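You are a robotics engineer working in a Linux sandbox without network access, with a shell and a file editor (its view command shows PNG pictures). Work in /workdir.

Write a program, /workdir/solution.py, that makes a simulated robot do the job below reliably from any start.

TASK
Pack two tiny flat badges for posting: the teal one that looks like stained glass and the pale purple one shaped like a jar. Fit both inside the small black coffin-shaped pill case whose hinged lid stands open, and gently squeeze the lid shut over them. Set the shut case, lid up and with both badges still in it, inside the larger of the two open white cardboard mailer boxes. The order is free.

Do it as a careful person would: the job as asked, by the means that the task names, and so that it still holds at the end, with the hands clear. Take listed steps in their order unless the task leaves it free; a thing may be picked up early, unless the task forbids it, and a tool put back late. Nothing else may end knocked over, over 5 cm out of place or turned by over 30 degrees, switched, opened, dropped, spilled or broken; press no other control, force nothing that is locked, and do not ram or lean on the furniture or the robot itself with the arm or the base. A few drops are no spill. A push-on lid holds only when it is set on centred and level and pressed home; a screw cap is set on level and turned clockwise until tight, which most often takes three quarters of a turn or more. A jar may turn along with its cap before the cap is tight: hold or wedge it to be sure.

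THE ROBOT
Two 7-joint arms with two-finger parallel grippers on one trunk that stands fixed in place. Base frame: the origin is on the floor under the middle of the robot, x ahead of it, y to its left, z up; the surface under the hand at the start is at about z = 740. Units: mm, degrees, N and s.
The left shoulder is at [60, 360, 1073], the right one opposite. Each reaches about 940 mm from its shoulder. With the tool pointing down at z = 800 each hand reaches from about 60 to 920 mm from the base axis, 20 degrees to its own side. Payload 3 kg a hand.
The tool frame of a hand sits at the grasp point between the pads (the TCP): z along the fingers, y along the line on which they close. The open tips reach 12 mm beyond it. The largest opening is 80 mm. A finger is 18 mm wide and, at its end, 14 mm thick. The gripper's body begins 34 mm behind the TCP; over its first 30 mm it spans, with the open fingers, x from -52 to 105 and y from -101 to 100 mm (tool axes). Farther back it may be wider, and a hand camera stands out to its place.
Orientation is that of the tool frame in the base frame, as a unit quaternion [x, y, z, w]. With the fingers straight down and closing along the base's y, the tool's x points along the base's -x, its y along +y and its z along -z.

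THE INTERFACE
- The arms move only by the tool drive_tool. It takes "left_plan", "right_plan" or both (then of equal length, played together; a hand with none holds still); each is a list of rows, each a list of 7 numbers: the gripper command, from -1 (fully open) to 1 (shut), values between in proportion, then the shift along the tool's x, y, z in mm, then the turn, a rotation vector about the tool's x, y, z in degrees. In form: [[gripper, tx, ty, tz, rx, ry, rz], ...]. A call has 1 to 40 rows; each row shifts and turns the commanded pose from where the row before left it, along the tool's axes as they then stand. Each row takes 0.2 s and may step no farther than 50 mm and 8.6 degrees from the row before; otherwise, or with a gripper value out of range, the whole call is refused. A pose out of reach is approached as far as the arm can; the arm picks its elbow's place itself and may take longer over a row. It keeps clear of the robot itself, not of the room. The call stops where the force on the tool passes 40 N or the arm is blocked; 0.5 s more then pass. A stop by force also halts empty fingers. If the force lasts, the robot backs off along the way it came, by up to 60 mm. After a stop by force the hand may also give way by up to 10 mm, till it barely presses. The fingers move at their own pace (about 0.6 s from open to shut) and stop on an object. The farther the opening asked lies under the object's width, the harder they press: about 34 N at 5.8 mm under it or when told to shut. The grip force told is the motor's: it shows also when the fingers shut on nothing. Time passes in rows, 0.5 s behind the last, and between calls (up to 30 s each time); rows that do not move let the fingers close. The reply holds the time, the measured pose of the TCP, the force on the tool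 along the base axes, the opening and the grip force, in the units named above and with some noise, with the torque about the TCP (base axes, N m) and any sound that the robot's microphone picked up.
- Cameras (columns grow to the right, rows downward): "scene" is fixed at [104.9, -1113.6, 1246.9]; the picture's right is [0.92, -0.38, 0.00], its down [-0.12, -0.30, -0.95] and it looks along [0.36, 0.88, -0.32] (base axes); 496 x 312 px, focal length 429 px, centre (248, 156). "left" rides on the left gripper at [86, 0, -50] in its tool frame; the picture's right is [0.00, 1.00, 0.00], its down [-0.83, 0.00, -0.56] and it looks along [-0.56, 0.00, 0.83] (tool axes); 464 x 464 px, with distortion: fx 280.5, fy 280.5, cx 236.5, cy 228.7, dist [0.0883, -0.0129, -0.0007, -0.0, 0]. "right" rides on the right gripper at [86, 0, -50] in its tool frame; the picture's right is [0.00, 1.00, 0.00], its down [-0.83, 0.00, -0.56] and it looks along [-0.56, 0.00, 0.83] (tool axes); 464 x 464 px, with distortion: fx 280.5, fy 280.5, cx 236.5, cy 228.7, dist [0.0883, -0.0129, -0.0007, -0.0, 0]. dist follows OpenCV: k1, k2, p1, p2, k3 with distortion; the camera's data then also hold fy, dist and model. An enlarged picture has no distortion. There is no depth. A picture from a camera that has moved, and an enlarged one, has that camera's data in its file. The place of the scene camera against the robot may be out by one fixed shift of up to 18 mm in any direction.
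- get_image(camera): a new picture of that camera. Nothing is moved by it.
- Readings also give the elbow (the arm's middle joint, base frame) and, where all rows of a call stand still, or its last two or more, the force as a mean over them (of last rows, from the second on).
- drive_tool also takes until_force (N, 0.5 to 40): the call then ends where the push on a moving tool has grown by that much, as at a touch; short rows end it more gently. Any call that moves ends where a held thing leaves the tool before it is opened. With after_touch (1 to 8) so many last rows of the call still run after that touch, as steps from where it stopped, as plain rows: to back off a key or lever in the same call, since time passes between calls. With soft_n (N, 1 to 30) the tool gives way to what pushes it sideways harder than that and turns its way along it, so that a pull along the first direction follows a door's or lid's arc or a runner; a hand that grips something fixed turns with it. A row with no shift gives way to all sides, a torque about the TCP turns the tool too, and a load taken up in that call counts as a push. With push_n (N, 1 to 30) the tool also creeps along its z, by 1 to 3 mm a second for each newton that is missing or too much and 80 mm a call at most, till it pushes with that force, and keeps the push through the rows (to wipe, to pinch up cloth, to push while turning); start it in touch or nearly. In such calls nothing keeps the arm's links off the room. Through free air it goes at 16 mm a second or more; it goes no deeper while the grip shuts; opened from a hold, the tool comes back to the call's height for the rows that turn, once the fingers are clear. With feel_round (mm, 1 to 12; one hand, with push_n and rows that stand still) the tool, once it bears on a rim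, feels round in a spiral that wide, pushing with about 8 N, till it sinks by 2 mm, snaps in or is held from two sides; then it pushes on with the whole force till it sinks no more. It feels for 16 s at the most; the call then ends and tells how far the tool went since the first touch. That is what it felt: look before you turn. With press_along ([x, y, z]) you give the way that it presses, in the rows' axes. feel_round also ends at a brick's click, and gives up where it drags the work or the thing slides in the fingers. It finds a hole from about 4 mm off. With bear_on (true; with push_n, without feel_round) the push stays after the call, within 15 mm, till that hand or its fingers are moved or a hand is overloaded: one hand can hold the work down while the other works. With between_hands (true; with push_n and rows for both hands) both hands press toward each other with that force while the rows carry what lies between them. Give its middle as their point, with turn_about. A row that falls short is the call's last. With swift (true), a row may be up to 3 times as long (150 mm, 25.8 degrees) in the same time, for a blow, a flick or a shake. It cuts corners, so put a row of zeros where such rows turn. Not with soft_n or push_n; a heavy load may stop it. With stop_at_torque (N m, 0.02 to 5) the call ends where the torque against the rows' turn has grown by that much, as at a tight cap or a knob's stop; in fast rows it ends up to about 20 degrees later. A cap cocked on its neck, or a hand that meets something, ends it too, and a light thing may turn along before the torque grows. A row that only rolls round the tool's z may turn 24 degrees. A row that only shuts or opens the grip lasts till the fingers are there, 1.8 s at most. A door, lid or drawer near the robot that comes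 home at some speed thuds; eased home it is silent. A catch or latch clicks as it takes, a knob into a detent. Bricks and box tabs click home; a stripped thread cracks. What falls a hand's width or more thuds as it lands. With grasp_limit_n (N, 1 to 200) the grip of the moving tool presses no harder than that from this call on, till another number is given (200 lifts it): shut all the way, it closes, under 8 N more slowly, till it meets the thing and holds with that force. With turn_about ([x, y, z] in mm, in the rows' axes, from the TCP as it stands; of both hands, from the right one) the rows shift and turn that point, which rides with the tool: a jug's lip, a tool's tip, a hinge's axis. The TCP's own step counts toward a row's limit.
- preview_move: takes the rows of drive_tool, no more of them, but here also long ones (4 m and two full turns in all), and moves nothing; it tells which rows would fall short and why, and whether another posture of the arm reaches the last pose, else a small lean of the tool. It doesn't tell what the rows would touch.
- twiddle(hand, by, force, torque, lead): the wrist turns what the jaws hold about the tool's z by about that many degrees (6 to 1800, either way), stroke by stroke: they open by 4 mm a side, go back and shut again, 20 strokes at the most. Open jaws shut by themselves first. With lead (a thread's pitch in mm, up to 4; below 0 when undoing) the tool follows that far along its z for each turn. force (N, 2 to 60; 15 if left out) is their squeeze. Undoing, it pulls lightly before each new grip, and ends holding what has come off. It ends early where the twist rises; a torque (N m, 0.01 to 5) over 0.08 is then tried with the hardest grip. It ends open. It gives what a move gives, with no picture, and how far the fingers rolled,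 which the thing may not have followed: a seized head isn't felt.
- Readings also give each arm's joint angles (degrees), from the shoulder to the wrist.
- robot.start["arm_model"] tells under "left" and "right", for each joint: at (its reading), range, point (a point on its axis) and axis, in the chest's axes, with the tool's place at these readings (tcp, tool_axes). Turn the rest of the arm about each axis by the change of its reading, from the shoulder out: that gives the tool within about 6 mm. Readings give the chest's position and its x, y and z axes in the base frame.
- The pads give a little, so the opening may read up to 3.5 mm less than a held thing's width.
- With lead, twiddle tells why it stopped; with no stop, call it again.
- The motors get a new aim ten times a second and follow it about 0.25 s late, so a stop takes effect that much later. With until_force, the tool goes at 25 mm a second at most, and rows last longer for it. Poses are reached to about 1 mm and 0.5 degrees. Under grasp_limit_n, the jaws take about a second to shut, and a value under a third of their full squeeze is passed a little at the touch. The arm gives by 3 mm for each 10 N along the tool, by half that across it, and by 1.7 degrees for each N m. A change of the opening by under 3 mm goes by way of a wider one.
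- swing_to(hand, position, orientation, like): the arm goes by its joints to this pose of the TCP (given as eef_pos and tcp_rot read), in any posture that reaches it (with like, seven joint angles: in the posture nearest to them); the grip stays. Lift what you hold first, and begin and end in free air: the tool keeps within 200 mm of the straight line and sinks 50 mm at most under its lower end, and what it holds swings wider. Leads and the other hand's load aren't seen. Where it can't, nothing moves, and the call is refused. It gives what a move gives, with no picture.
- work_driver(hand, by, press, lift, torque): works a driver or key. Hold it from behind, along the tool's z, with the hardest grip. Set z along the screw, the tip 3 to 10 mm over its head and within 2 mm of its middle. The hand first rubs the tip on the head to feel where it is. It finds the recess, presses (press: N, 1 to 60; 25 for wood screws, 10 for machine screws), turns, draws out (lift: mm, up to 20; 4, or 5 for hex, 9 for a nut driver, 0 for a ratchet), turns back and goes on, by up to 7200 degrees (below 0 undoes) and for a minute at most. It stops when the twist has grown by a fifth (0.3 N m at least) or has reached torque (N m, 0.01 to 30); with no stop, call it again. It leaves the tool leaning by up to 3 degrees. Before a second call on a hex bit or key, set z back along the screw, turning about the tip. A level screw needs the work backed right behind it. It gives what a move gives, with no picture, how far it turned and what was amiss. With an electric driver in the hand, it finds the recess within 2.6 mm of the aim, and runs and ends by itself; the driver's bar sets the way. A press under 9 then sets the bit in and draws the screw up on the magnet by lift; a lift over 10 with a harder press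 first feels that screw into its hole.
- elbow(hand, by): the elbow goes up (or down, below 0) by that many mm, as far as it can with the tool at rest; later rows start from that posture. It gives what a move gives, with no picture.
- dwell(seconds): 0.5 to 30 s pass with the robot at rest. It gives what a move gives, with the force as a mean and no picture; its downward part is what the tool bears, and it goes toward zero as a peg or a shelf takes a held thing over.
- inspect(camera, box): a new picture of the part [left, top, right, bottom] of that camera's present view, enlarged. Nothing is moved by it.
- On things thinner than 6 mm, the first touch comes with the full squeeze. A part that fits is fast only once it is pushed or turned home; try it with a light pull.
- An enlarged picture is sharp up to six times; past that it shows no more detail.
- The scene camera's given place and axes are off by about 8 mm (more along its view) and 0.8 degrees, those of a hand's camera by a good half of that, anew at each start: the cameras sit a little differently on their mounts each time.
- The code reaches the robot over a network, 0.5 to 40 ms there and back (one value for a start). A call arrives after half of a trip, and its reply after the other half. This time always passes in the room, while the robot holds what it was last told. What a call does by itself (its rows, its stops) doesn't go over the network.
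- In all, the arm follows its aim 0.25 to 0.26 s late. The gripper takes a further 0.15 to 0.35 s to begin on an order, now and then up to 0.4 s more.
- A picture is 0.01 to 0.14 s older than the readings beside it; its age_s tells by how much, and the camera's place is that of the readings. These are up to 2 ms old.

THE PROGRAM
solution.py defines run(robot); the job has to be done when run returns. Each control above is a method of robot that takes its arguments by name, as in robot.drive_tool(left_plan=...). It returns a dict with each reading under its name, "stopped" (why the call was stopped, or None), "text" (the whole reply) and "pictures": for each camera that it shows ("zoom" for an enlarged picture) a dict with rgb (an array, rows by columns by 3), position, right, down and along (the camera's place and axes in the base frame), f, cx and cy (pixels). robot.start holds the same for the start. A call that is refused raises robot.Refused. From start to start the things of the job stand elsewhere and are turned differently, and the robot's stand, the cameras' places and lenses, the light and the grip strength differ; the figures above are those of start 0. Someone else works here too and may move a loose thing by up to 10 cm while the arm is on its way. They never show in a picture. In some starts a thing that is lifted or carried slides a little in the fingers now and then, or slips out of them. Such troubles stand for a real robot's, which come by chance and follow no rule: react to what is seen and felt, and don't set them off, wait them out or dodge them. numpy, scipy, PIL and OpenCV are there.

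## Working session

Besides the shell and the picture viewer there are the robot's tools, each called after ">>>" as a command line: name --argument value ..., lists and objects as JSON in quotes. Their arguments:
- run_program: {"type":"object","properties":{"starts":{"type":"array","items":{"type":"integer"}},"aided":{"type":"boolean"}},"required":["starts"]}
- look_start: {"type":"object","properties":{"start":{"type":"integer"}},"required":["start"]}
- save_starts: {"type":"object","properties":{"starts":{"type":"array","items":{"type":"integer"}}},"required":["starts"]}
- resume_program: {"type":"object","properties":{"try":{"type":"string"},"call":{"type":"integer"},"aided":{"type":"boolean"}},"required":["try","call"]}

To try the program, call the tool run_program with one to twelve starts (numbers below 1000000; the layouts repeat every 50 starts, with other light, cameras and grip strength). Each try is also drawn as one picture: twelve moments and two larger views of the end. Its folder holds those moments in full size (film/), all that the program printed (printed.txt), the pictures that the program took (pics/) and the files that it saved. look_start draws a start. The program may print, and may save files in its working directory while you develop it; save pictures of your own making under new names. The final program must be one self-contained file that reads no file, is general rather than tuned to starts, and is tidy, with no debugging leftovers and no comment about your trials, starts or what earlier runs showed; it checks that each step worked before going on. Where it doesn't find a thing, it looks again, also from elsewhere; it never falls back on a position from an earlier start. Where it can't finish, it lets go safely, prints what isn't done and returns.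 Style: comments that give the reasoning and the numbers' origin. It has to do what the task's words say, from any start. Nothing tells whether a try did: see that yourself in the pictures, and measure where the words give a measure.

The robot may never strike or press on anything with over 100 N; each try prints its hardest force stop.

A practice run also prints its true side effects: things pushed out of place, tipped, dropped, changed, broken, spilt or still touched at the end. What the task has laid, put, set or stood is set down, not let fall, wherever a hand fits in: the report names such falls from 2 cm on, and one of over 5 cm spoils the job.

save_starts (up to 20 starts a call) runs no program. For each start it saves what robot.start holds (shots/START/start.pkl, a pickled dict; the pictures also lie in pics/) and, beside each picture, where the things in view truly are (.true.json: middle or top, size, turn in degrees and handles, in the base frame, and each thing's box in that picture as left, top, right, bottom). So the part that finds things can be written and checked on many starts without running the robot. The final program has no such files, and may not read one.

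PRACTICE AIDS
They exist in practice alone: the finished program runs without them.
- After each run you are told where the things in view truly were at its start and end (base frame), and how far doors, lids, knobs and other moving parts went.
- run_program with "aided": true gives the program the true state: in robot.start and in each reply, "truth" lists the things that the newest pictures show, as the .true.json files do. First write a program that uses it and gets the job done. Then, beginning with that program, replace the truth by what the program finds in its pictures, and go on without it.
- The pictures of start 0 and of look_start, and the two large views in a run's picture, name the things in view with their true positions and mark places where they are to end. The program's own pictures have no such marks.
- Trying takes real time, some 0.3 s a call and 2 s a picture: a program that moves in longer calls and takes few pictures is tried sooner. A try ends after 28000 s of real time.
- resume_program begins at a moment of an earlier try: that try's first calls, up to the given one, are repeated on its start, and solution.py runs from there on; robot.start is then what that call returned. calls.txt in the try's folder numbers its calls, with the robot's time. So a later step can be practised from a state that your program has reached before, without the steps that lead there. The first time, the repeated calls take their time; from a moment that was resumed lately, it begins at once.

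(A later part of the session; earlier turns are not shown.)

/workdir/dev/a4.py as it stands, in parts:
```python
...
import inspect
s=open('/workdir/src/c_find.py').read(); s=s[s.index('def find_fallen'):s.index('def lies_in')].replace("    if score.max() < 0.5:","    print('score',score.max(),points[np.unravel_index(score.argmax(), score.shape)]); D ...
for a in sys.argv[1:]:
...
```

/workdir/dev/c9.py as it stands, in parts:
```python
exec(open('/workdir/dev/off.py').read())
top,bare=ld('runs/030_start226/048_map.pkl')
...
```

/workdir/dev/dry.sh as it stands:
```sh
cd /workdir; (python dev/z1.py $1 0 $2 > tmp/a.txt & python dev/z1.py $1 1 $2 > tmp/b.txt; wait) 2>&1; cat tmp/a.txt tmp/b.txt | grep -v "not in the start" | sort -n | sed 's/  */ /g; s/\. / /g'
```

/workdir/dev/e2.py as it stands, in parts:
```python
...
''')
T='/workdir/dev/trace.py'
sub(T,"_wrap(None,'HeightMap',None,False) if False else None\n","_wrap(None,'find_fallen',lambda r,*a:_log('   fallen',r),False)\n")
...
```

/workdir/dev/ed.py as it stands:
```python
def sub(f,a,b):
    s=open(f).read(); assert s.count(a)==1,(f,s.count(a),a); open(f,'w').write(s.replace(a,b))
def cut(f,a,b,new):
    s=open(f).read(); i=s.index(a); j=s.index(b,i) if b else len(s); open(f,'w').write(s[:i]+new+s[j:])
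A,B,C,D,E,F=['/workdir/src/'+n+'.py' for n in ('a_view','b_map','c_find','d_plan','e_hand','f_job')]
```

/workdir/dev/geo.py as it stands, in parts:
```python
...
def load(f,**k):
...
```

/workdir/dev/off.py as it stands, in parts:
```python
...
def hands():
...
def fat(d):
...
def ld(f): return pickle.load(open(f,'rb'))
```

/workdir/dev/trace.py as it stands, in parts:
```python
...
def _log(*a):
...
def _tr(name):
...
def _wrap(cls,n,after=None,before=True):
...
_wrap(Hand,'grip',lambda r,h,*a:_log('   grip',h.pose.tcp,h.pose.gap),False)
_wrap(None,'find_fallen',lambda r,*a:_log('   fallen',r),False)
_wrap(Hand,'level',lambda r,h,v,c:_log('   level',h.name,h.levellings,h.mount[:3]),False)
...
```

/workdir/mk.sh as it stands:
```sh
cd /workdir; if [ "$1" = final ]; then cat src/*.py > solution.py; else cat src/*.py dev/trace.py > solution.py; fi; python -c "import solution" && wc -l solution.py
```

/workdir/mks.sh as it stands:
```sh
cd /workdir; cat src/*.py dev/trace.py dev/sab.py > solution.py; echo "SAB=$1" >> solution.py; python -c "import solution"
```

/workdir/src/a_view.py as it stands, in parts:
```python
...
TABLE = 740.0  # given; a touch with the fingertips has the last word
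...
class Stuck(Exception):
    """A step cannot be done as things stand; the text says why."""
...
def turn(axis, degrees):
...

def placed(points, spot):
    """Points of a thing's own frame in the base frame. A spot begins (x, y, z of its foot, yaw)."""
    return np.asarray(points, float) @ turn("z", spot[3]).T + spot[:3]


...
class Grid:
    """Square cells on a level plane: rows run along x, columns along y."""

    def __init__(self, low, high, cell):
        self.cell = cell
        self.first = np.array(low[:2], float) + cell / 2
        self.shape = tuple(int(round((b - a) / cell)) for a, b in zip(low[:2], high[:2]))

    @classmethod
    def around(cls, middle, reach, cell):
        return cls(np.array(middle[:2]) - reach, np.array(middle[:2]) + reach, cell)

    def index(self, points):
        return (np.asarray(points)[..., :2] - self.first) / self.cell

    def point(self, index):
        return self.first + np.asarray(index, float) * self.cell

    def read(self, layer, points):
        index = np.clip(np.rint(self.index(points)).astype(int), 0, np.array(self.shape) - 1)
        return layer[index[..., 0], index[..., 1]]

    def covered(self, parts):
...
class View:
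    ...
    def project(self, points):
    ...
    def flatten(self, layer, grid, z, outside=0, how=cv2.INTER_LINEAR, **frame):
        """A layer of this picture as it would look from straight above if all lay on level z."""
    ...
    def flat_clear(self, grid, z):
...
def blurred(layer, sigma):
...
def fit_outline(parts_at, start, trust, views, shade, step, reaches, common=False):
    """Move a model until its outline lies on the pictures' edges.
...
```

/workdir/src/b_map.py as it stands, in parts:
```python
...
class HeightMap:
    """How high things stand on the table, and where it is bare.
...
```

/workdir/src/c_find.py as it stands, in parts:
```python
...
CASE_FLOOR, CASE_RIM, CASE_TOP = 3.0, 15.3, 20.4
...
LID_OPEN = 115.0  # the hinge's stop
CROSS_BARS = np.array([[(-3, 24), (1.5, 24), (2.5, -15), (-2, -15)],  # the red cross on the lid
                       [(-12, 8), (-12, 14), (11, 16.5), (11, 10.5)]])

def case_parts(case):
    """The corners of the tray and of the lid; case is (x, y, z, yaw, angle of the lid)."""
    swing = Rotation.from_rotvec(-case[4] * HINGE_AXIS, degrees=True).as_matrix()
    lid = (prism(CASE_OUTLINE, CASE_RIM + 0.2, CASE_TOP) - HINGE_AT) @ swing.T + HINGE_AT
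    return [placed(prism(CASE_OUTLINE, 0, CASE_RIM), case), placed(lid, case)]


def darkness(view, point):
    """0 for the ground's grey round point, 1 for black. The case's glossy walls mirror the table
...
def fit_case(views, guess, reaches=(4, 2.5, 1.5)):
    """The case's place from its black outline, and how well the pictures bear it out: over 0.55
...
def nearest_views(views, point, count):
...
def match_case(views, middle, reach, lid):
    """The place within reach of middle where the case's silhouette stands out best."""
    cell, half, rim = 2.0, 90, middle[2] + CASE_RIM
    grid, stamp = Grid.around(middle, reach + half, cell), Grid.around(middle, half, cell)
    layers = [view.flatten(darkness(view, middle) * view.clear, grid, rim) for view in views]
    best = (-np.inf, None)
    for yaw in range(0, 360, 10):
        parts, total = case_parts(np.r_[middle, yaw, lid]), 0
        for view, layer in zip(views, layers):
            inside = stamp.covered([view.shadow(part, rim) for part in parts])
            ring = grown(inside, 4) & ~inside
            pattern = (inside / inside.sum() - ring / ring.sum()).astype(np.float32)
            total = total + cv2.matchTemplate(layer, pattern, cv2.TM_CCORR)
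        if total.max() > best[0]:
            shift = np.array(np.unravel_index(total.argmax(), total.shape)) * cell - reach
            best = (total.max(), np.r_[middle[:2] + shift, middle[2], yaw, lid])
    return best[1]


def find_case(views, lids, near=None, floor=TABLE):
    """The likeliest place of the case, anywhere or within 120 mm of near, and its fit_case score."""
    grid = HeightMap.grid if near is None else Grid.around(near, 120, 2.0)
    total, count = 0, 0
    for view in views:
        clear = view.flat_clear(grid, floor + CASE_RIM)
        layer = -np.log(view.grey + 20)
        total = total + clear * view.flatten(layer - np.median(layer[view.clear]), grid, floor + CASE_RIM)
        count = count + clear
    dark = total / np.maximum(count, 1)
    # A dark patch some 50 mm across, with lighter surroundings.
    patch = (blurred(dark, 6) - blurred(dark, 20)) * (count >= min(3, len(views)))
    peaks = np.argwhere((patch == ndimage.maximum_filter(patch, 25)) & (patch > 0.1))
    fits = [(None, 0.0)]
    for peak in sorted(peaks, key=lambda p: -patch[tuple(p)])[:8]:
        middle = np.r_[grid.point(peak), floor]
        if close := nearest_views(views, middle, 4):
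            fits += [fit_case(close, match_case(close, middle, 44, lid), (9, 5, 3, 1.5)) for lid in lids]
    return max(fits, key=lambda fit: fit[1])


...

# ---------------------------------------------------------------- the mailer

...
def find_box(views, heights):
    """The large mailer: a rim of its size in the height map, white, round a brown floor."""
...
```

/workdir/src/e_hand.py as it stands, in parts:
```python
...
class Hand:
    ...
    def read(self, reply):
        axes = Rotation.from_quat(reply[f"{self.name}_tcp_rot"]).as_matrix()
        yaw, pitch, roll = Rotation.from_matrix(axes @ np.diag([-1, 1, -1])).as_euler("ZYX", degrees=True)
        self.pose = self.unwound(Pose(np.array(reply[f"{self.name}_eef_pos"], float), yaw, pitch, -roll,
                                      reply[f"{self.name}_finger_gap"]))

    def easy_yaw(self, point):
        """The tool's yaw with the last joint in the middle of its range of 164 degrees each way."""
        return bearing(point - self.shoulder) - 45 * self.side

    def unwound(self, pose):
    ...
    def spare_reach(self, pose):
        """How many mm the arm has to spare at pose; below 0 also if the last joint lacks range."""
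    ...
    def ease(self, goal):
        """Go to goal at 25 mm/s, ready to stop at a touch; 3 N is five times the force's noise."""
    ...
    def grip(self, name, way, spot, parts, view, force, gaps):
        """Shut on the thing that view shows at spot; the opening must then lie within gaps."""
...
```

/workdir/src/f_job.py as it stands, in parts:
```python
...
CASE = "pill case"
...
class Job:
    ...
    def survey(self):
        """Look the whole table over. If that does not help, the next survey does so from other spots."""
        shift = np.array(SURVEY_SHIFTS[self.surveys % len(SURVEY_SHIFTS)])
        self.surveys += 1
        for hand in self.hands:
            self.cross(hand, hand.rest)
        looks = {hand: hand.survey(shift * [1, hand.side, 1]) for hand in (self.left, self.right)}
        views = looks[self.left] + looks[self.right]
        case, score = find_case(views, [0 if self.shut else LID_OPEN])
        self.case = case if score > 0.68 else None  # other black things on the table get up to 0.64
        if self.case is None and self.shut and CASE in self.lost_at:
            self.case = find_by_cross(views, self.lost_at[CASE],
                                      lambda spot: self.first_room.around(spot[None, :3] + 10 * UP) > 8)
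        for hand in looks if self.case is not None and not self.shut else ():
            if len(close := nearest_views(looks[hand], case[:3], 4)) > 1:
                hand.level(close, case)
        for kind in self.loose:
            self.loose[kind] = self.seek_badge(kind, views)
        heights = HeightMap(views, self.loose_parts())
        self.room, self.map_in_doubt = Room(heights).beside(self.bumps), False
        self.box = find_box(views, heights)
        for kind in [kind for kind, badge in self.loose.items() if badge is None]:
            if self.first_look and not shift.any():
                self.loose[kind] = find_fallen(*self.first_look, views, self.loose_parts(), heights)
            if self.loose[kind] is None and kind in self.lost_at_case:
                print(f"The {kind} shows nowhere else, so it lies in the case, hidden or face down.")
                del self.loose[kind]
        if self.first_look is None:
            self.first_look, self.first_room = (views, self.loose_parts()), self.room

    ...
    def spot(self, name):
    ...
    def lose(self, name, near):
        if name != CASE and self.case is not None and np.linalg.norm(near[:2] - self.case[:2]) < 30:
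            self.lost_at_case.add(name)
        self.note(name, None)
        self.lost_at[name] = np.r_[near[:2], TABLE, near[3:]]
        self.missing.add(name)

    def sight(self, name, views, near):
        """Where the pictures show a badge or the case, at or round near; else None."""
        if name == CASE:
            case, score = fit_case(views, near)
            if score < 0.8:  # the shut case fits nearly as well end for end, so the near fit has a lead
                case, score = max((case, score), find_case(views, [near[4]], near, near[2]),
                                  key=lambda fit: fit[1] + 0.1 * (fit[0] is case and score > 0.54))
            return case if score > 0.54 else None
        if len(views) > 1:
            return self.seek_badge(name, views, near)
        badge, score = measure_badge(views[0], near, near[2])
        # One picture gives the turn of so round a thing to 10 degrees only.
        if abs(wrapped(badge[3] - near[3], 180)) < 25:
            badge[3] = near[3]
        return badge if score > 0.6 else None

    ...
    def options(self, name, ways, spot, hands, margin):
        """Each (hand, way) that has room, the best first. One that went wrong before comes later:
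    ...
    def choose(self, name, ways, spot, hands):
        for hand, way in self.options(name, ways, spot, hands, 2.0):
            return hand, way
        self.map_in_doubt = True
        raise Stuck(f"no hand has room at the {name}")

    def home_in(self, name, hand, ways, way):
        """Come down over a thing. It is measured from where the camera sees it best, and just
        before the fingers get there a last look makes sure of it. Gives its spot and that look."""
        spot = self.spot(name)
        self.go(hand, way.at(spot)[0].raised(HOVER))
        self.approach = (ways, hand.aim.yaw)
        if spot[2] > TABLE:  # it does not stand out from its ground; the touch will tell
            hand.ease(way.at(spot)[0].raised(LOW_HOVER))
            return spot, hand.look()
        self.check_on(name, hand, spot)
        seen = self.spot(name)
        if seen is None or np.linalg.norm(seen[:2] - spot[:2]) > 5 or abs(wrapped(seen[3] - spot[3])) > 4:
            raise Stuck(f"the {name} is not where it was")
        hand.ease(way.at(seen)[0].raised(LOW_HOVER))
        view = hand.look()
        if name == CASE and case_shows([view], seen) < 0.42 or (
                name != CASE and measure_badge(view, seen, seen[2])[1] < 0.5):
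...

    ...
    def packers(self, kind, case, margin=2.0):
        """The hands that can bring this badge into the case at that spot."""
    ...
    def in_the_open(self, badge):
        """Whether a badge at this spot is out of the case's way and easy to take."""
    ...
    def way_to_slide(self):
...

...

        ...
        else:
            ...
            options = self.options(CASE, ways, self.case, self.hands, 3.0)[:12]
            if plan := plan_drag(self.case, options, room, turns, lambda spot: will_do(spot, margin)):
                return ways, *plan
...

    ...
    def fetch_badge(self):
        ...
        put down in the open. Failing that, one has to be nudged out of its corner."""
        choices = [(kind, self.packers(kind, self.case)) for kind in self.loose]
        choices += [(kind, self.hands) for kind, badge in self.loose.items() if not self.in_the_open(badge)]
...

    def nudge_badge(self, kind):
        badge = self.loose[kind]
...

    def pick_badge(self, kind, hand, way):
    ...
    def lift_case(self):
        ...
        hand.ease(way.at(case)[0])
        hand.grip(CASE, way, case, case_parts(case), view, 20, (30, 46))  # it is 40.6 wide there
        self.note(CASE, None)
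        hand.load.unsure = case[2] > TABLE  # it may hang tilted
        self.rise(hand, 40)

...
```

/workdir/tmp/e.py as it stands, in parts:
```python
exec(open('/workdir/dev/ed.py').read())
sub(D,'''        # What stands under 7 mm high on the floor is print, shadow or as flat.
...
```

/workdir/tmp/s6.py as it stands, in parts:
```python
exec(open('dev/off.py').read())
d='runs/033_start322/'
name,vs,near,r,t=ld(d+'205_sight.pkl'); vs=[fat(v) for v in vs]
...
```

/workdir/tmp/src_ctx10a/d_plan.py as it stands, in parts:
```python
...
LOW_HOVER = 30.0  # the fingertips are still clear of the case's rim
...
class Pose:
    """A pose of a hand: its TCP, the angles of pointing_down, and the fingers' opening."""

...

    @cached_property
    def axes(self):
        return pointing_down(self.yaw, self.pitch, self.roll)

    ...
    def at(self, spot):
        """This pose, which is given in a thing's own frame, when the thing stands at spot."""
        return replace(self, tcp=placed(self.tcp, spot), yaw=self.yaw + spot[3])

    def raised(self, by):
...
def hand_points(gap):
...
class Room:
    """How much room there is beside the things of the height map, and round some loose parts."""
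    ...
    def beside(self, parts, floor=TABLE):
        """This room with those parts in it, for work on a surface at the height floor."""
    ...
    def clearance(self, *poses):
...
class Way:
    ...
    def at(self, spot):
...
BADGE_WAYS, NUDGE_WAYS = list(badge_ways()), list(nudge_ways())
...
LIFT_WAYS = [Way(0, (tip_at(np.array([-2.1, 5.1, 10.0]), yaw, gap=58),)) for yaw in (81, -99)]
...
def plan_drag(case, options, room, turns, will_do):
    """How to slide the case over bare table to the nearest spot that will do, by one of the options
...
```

```bash
cd /workdir && cat > tmp/e1.py <<'E'
exec(open('/workdir/dev/ed.py').read())
sub(A,'''def placed(points, spot):
    """Points of a thing's own frame in the base frame. A spot begins (x, y, z of its foot, yaw)."""
    return np.asarray(points, float) @ turn("z", spot[3]).T + spot[:3]
''','''def axes_at(spot):
    """A spot is (x, y, z of a thing's foot, yaw). The case's adds the angle of its lid, and
    where it has tumbled also its lean about its own y and x."""
    return turn("z", spot[3]) @ turn("y", spot[5]) @ turn("x", spot[6]) if spot[5:7].size else turn("z", spot[3])


def placed(points, spot):
    """Points of a thing's own frame in the base frame."""
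    return np.asarray(points, float) @ axes_at(spot).T + spot[:3]
'''.replace('''    return turn("z", spot[3]) @ turn("y", spot[5]) @ turn("x", spot[6]) if spot[5:7].size else turn("z", spot[3])
''','''    axes = turn("z", spot[3])
    return axes @ turn("y", spot[5]) @ turn("x", spot[6]) if len(spot) > 5 else axes
'''))
cut(C,'CROSS_BARS =','\n\ndef case_parts','')
sub(C,'''    """The corners of the tray and of the lid; case is (x, y, z, yaw, angle of the lid)."""''','''    """The corners of the tray and of the lid when the case is at that spot."""''')
cut(C,'def find_case(','# ---------------------------------------------------------------- the mailer','''def dark_patches(views, grid, floor, count):
    """So many spots on the level floor where something of the case's size is darkest against its
    surroundings, each with the pictures that show it best."""
    total, seen = 0, 0
    for view in views:
        clear = view.flat_clear(grid, floor + CASE_RIM)
        layer = -np.log(view.grey + 20)
        total = total + clear * view.flatten(layer - np.median(layer[view.clear]), grid, floor + CASE_RIM)
        seen = seen + clear
    dark = total / np.maximum(seen, 1)
    patch = (blurred(dark, 6) - blurred(dark, 20)) * (seen >= min(3, len(views)))
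    peaks = np.argwhere((patch == ndimage.maximum_filter(patch, 25)) & (patch > 0.1))
    for peak in sorted(peaks, key=lambda p: -patch[tuple(p)])[:count]:
        middle = np.r_[grid.point(peak), floor]
        if close := nearest_views(views, middle, 4):
            yield middle, close


def find_case(views, lid, near=None):
    """The case's likeliest spot on the table, anywhere or within 120 mm of near, and its fit_case score."""
    grid = HeightMap.grid if near is None else Grid.around(near, 120, 2.0)
    fits = [fit_case(close, match_case(close, middle, 44, lid), (9, 5, 3, 1.5))
            for middle, close in dark_patches(views, grid, TABLE, 8)]
    return max(fits, key=lambda fit: fit[1], default=(None, 0.0))


def cross_shows(views, case):
    """The share of red along the cross on the shut lid, less that of the black beside it."""
    def share(lines):
        points = placed(np.vstack([np.linspace((*a, CASE_TOP), (*b, CASE_TOP), 10) for a, b in lines]), case)
        colours = np.vstack([cv2.remap(view.rgb, np.float32([view.project(points)]), None, cv2.INTER_LINEAR)[0]
                             for view in views]) + 15.0
        return np.mean(colours[:, 0] > 1.6 * colours[:, 1])

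    return share([((-1, 22), (0, -12)), ((-11, 11), (10, 13.5))]) - share([((-9, 0), (-7, -25)), ((9, 2), (7, -25))])


def find_tumbled(views, near):
    """The shut case within 150 mm of near, lid up but lying on other things; else None. Its outline
    is much the same whichever way it leans, so the cross has to bear the fit out."""
    best = (0.35, None)  # the case gets over 0.5, other black or red things 0.2
    for floor in TABLE + np.array([10, 35, 60]):
        for middle, close in dark_patches(views, Grid.around(near, 150, 2.0), floor, 3):
            flat = match_case(close, middle, 44, 0)
            for turned, lean in itertools.product((0, 180), ((25, 0), (-25, 0), (0, 15), (0, -15))):
                case, support = fit_outline(case_parts, np.r_[flat + [0, 0, 0, turned, 0], lean],
                                            (8, 8, 12, 8, 0, 20, 20), close, lambda view: darkness(view, flat),
                                            0.1, (14, 9, 5, 3, 1.5))
                best = max(best, (support * cross_shows(close, case), case), key=lambda fit: fit[0])
    return best[1]


''')
sub(D,'''    @cached_property
    def axes(self):''','''    @classmethod
    def of(cls, tcp, axes, gap):
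        yaw, pitch, roll = Rotation.from_matrix(axes @ np.diag([-1, 1, -1])).as_euler("ZYX", degrees=True)
        return cls(np.array(tcp, float), yaw, pitch, -roll, gap)

    @cached_property
    def axes(self):''')
sub(D,'''        return replace(self, tcp=placed(self.tcp, spot), yaw=self.yaw + spot[3])
''','''        if len(spot) > 5:
            return Pose.of(placed(self.tcp, spot), axes_at(spot) @ self.axes, self.gap)
        return replace(self, tcp=placed(self.tcp, spot), yaw=self.yaw + spot[3])
''')
cut(E,'        yaw, pitch, roll = Rotation.from_matrix(axes @','\n    def easy_yaw','''        self.pose = self.unwound(Pose.of(reply[f"{self.name}_eef_pos"], axes, reply[f"{self.name}_finger_gap"]))
''')
E
python tmp/e1.py; cat > tmp/t1.py <<'E'
exec(open('/workdir/dev/off.py').read())
import multiprocessing as mp
src=open('src/c_find.py').read(); a=src.index('def find_tumbled'); b=src.index('# ----',a)
exec(src[a:b].replace('(0.35, None)','(-1,None)').replace('return best[1]','return best'))
def one(a):
    run,n,m=a
    name,vs,near,r,t=ld(f'runs/{run}/{n}_sight.pkl'); V=[fat(v) for v in ld(f'runs/{run}/{m:03d}_survey.pkl')[0]]
    t0=time.time(); s,c=find_tumbled(V,near); out=f'{run} {t} {s:.2f} {c} {time.time()-t0:.0f}s\n'
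    if s<0.3: return out
    h=HeightMap(V,case_parts(c)); room=Room(h); L,R=hands()
    for k in (1,0.7):
        sp=c*[1,1,1,1,1,k,k]
        for w in LIFT_WAYS:
            p=w.at(sp)[0]; P=hand_points(58)
            out+=f'    {k} {p.tcp} {p.yaw:.0f} {p.pitch:.0f} {p.roll:.0f} reach {R.spare_reach(p):.0f} {L.spare_reach(p):.0f} room {room.beside([],c[2]).clearance(p)} +15: {room.beside([],c[2]+15).clearance(p)} body {room.around(p.points(P[P[:,2]<-33]))} lowest {p.points(P[P[:,2]<-33])[:,2].min():.0f}\n'
    return out
print(*mp.Pool(2).map(one,[('033_start322',205,253),('034_start351',135,183),('034_start352',149,197),('034_start353',180,228),('034_start354',198,246),('034_start356',165,213),('034_start357',171,219),('034_start356',165,48),('034_start353',180,48),('034_start352',149,48)]))
E
python tmp/t1.py
```

```text
033_start322 ([655.0, 38.0, 759.0], -163.0, 13, -0.0) 0.67 [657.13  36.37 749.06 190.94   0.    -0.78  14.93] 11s
    1 [659.34  37.63 771.89] -88 -15 -2 reach -100 145 room 0.0 +15: 0.0 body 0.0 lowest 791
    1 [659.34  37.63 771.89] 92 15 2 reach 56 -100 room 0.0 +15: 0.0 body 0.0 lowest 797
    0.7 [659.59  35.86 771.9 ] -88 -10 -1 reach -100 137 room 2.0 +15: 2.0 body 2.0 lowest 800
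    0.7 [659.59  35.86 771.9 ] 92 10 1 reach 65 -100 room 2.0 +15: 2.0 body 2.0 lowest 800
 034_start351 ([609.0, -103.0, 786.0], -48.0, 35, -0.0) 0.91 [ 611.12 -105.07  778.24  304.34    0.    -33.52    7.3 ] 11s
    1 [604.87 -91.99 796.06] 31 -11 33 reach 219 177 room 29.0 +15: 29.0 body 29.0 lowest 767
    1 [604.87 -91.99 796.06] -149 11 -33 reach 219 177 room 29.0 +15: 29.0 body 29.0 lowest 767
    0.7 [607.49 -94.29 798.2 ] 28 -8 23 reach 214 159 room 12.0 +15: 12.0 body 12.0 lowest 788
    0.7 [607.49 -94.29 798.2 ] -152 8 -23 reach 214 159 room 12.0 +15: 12.0 body 12.0 lowest 788
 034_start352 ([681.0, -73.0, 784.0], 157.0, 36, -0.0) 0.77 [684.3  -75.48 776.18 148.54   0.    32.     5.49] 11s
    1 [674.03 -72.64 796.53] -132 0 -32 reach -100 133 room 12.0 +15: 12.0 body 35.0 lowest 771
    1 [674.03 -72.64 796.53] 48 -0 32 reach 153 133 room 12.0 +15: 12.0 body 37.0 lowest 771
    0.7 [676.74 -75.06 797.87] -131 -0 -23 reach -100 113 room 9.0 +15: 9.0 body 16.0 lowest 790
    0.7 [676.74 -75.06 797.87] 49 0 23 reach 147 113 room 9.0 +15: 9.0 body 16.0 lowest 790
 034_start353 ([675.0, -65.0, 801.0], 47.0, 35, -0.0) 0.88 [677.85 -68.24 794.4   43.39   0.    -6.23 -34.31] 11s
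    1 [663.58 -58.64 809.63] 119 32 13 reach 164 -100 room 18.0 +15: 33.0 body 61.0 lowest 807
    1 [663.58 -58.64 809.63] -61 -32 -13 reach 164 156 room 18.0 +15: 33.0 body 61.0 lowest 792
    0.7 [665.88 -60.65 812.48] 122 23 9 reach 158 -100 room 18.0 +15: 31.0 body 43.0 lowest 821
    0.7 [665.88 -60.65 812.48] -58 -23 -9 reach 158 137 room 18.0 +15: 31.0 body 49.0 lowest 815
 034_start354 ([564.0, 26.0, 759.0], -34.0, 17, -0.0) 0.62 [562.63  24.17 752.06 320.64   0.    -8.44 -16.29] 12s
    1 [565.83  35.97 771.51] 39 15 11 reach 105 213 room 0.0 +15: 0.0 body 0.0 lowest 779
    1 [565.83  35.97 771.51] -141 -15 -11 reach 105 213 room 0.0 +15: 0.0 body 0.0 lowest 779
    0.7 [565.32  34.13 772.59] 40 10 8 reach 123 209 room 0.0 +15: 0.0 body 0.0 lowest 789
    0.7 [565.32  34.13 772.59] -140 -10 -8 reach 123 209 room 0.0 +15: 0.0 body 0.0 lowest 789
 034_start356 ([624.0, 15.0, 786.0], -48.0, 36, -0.0) 0.68 [626.56  13.41 777.78 303.56   0.   -31.44   9.64] 11s
    1 [620.07  25.55 796.17] 31 -13 30 reach 141 228 room 28.0 +15: 28.0 body 62.0 lowest 770
    1 [620.07  25.55 796.17] -149 13 -30 reach 141 228 room 28.0 +15: 28.0 body 62.0 lowest 770
    0.7 [622.81  23.49 798.08] 28 -10 21 reach 138 210 room 27.0 +15: 27.0 body 39.0 lowest 790
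    0.7 [622.81  23.49 798.08] -152 10 -21 reach 138 210 room 27.0 +15: 27.0 body 39.0 lowest 790
 034_start357 ([679.0, 24.0, 760.0], 147.0, 90, 0.1) 0.05 [810.    53.08 794.01 286.09   0.    -5.32   0.94] 12s
 034_start356 ([624.0, 15.0, 786.0], -48.0, 36, -0.0) 0.06 [752.45 158.62 811.02 283.86   0.    61.32  40.84] 12s
 034_start353 ([675.0, -65.0, 801.0], 47.0, 35, -0.0) 0.08 [ 848.99 -172.76  824.56  477.21    0.     37.32  -35.16] 11s
 034_start352 ([681.0, -73.0, 784.0], 157.0, 36, -0.0) 0.04 [766.04  56.62 778.52 289.44   0.     7.68   1.68] 11s
```

```bash
cd /workdir && cat > tmp/e1.py <<'E'
exec(open('/workdir/dev/ed.py').read())
cut(C,'def cross_shows','# ---------------------------------------------------------------- the mailer','''def cross_shows(views, case):
    """The share of red along the cross on the shut lid, less that on the black beside it."""
    def red_share(*lines):
        points = placed(np.vstack([np.linspace((*a, CASE_TOP), (*b, CASE_TOP), 10) for a, b in lines]), case)
        red, green, _ = np.hstack([cv2.remap(view.rgb, np.float32([view.project(points)]), None,
                                             cv2.INTER_LINEAR) for view in views]).T + 15.0
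        return np.mean(red > 1.6 * green)

    return (red_share([(-1, 22), (0, -12)], [(-11, 11), (10, 13.5)])
            - red_share([(-9, 0), (-7, -25)], [(9, 2), (7, -25)]))


def find_tumbled(views, near):
    """The shut case within 150 mm of near, lid up but lying on other things; else None. Its outline
    is much the same whichever way it leans, so the cross has to bear the fit out."""
    fits = [(0.35, None)]  # the case gets over 0.6, other black or red things 0.1
    for floor in TABLE + np.array([10, 35, 60]):
        for middle, close in dark_patches(views, Grid.around(near, 150, 2.0), floor, 3):
            flat = match_case(close, middle, 44, 0)
            for turned, lean in itertools.product((0, 180), ((25, 0), (-25, 0), (0, 15), (0, -15))):
                case, support = fit_outline(
                    case_parts, np.r_[flat + [0, 0, 0, turned, 0], lean], (8, 8, 12, 8, 0, 20, 20), close,
                    lambda view: darkness(view, flat), 0.1, (14, 9, 5, 3, 1.5))
                score = support * cross_shows(close, case)
                fits.append((score, np.r_[case[:2], max(case[2], TABLE + 1), case[3:]]))
    return max(fits, key=lambda fit: fit[0])[1]


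''')
cut(E,'        axes = Rotation.from_quat(reply','\n    def easy_yaw','''        tcp, turned, gap = (reply[f"{self.name}_{key}"] for key in ("eef_pos", "tcp_rot", "finger_gap"))
        self.pose = self.unwound(Pose.of(tcp, Rotation.from_quat(turned).as_matrix(), gap))
''')
cut(F,'        case, score = find_case(views, [0 if self.shut','        for hand in looks if self.case','''        case, score = find_case(views, 0 if self.shut else LID_OPEN)
        # Other black things get up to 0.64. The open case has to be there, so each time less will do.
        self.case = case if score > 0.68 - 0.05 * (self.surveys - 1) * (not self.shut) else None
        if self.case is None and self.shut and CASE in self.lost_at:
            self.case = find_tumbled(views, self.lost_at[CASE])
''')
sub(F,'''        self.box = find_box(views, heights)
''','''        if self.box is None:
            self.box = find_box(views, heights)
''')
sub(F,"np.r_[near[:2], TABLE, near[3:]]","np.r_[near[:2], TABLE, near[3:5]]")
sub(F,"find_case(views, [near[4]], near, near[2])","find_case(views, near[4], near)")
sub(F,'''        self.map_in_doubt = True
        raise Stuck(f"no hand has room at the {name}")
''','''        raise self.no_room(name)

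    def no_room(self, name):
        """The map may show more than is there, so a new survey is to follow."""
        self.map_in_doubt = True
        return Stuck(f"no hand has room at the {name}")
''')
sub(F,'''            self.map_in_doubt = True
            raise Stuck(f"no hand has room at the {kind}")
''','''            raise self.no_room(kind)
''')
sub(F,'''            hand.ease(way.at(spot)[0].raised(LOW_HOVER))
            return spot''','''            hand.ease(way.poses[0].raised(LOW_HOVER).at(spot))
            return spot''')
sub(F,"plan_drag(self.case, options","plan_drag(self.case[:5], options")
cut(F,'        choices = [(kind, self.packers','    def nudge_badge','''        awkward = [kind for kind, badge in self.loose.items() if not self.in_the_open(badge)]
        choices = [(kind, self.packers(kind, self.case)) for kind in self.loose]
        for kind, hands in choices + [(kind, self.hands) for kind in awkward]:
            for hand, way in self.options(kind, BADGE_WAYS, self.loose[kind], hands, 3.0):
                return self.pick_badge(kind, hand, way)
        if not awkward:
            raise self.no_room(CASE)
        return self.nudge_badge(awkward[0])

''')
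sub(F,"hand.grip(CASE, way, case, case_parts","hand.grip(CASE, way, case[:5], case_parts")
sub(F,'''        hand.load.unsure = case[2] > TABLE  # it may hang tilted
''','''        if case[2] > TABLE:  # the grip is a rough one, and what the case lay on springs back
            hand.load.unsure, self.room = True, self.first_room
''')
sub('/workdir/dev/trace.py',"_wrap(None,'find_fallen'","_wrap(None,'find_tumbled',lambda r,*a:_log('   tumbled',r,_tr(CASE)),False)\n_wrap(None,'find_fallen'")
E
python tmp/e1.py; sh mk.sh final; awk 'length>110{print FILENAME": "FNR}' src/*.py; grep -n "find_case\|self.gains\|View(" dev/*.py | head; timeout 280 sh dev/dry.sh plain | tail -3
```

```text
1903 solution.py
dev/c3.py:15:    case,_=find_case(vs,[115.])
dev/calall.py:8:        V=[View(r['pictures'][h]) for r in d[h]]
dev/e2.py:152:        self.case = find_case(views, [0 if self.shut else LID_OPEN])
dev/e2.py:180:            other = find_case(views, [near[4]], near, near[2])
dev/geo.py:28:    d=pickle.load(open(f,'rb')); return View(list(d['pictures'].values())[0],**k)
dev/hm.py:7:    return [View(r['pictures'][h],cal[s,h]) for h in ('left','right') for r in d[h]],d
dev/off.py:9:    return View(p,mount,np.ones(3),p['position']-R@CAMERA_AT,R,gap)
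dev/t2.py:5:    c=find_case(V,(LID_OPEN,)); t1=time.time()-t; T=tr(d,'hinged pill case')
dev/t5.py:10:c=find_case([L(f'runs/005_start1/c{n}.pkl') for n in range(5)],(115,)); print(c); D['c']=[cl,c[:3],115]
dev/t5.py:12:c=find_case(sh[1:],(0,),c); print(c); D['s']=[sh,c[:3],0]
37 ok [ 557 48 -103.] 0s hook36+7 pickR43 layR21 pickL4 layL21 sqR10 liftR28
38 ok [ 631 147 -111.] 3s pickR11 layR33 NUDGEL24/-40 pickR20 layR33 sqR24 liftR33
39 ok [657 68 99.] 3s pickR35 layR23 NUDGER23/-12 pickR10 layR23 sqR20 liftR30
```

```bash
cd /workdir && sh mks.sh "(lambda r:(lambda d,s:[(CASE,-.45*d+.89*s,.89*d+.45*s,887,r.uniform(-60,60),0)])(r.uniform(70,170),r.normal(0,18)))(np.random.default_rng())"
```

```text
(no output)
```

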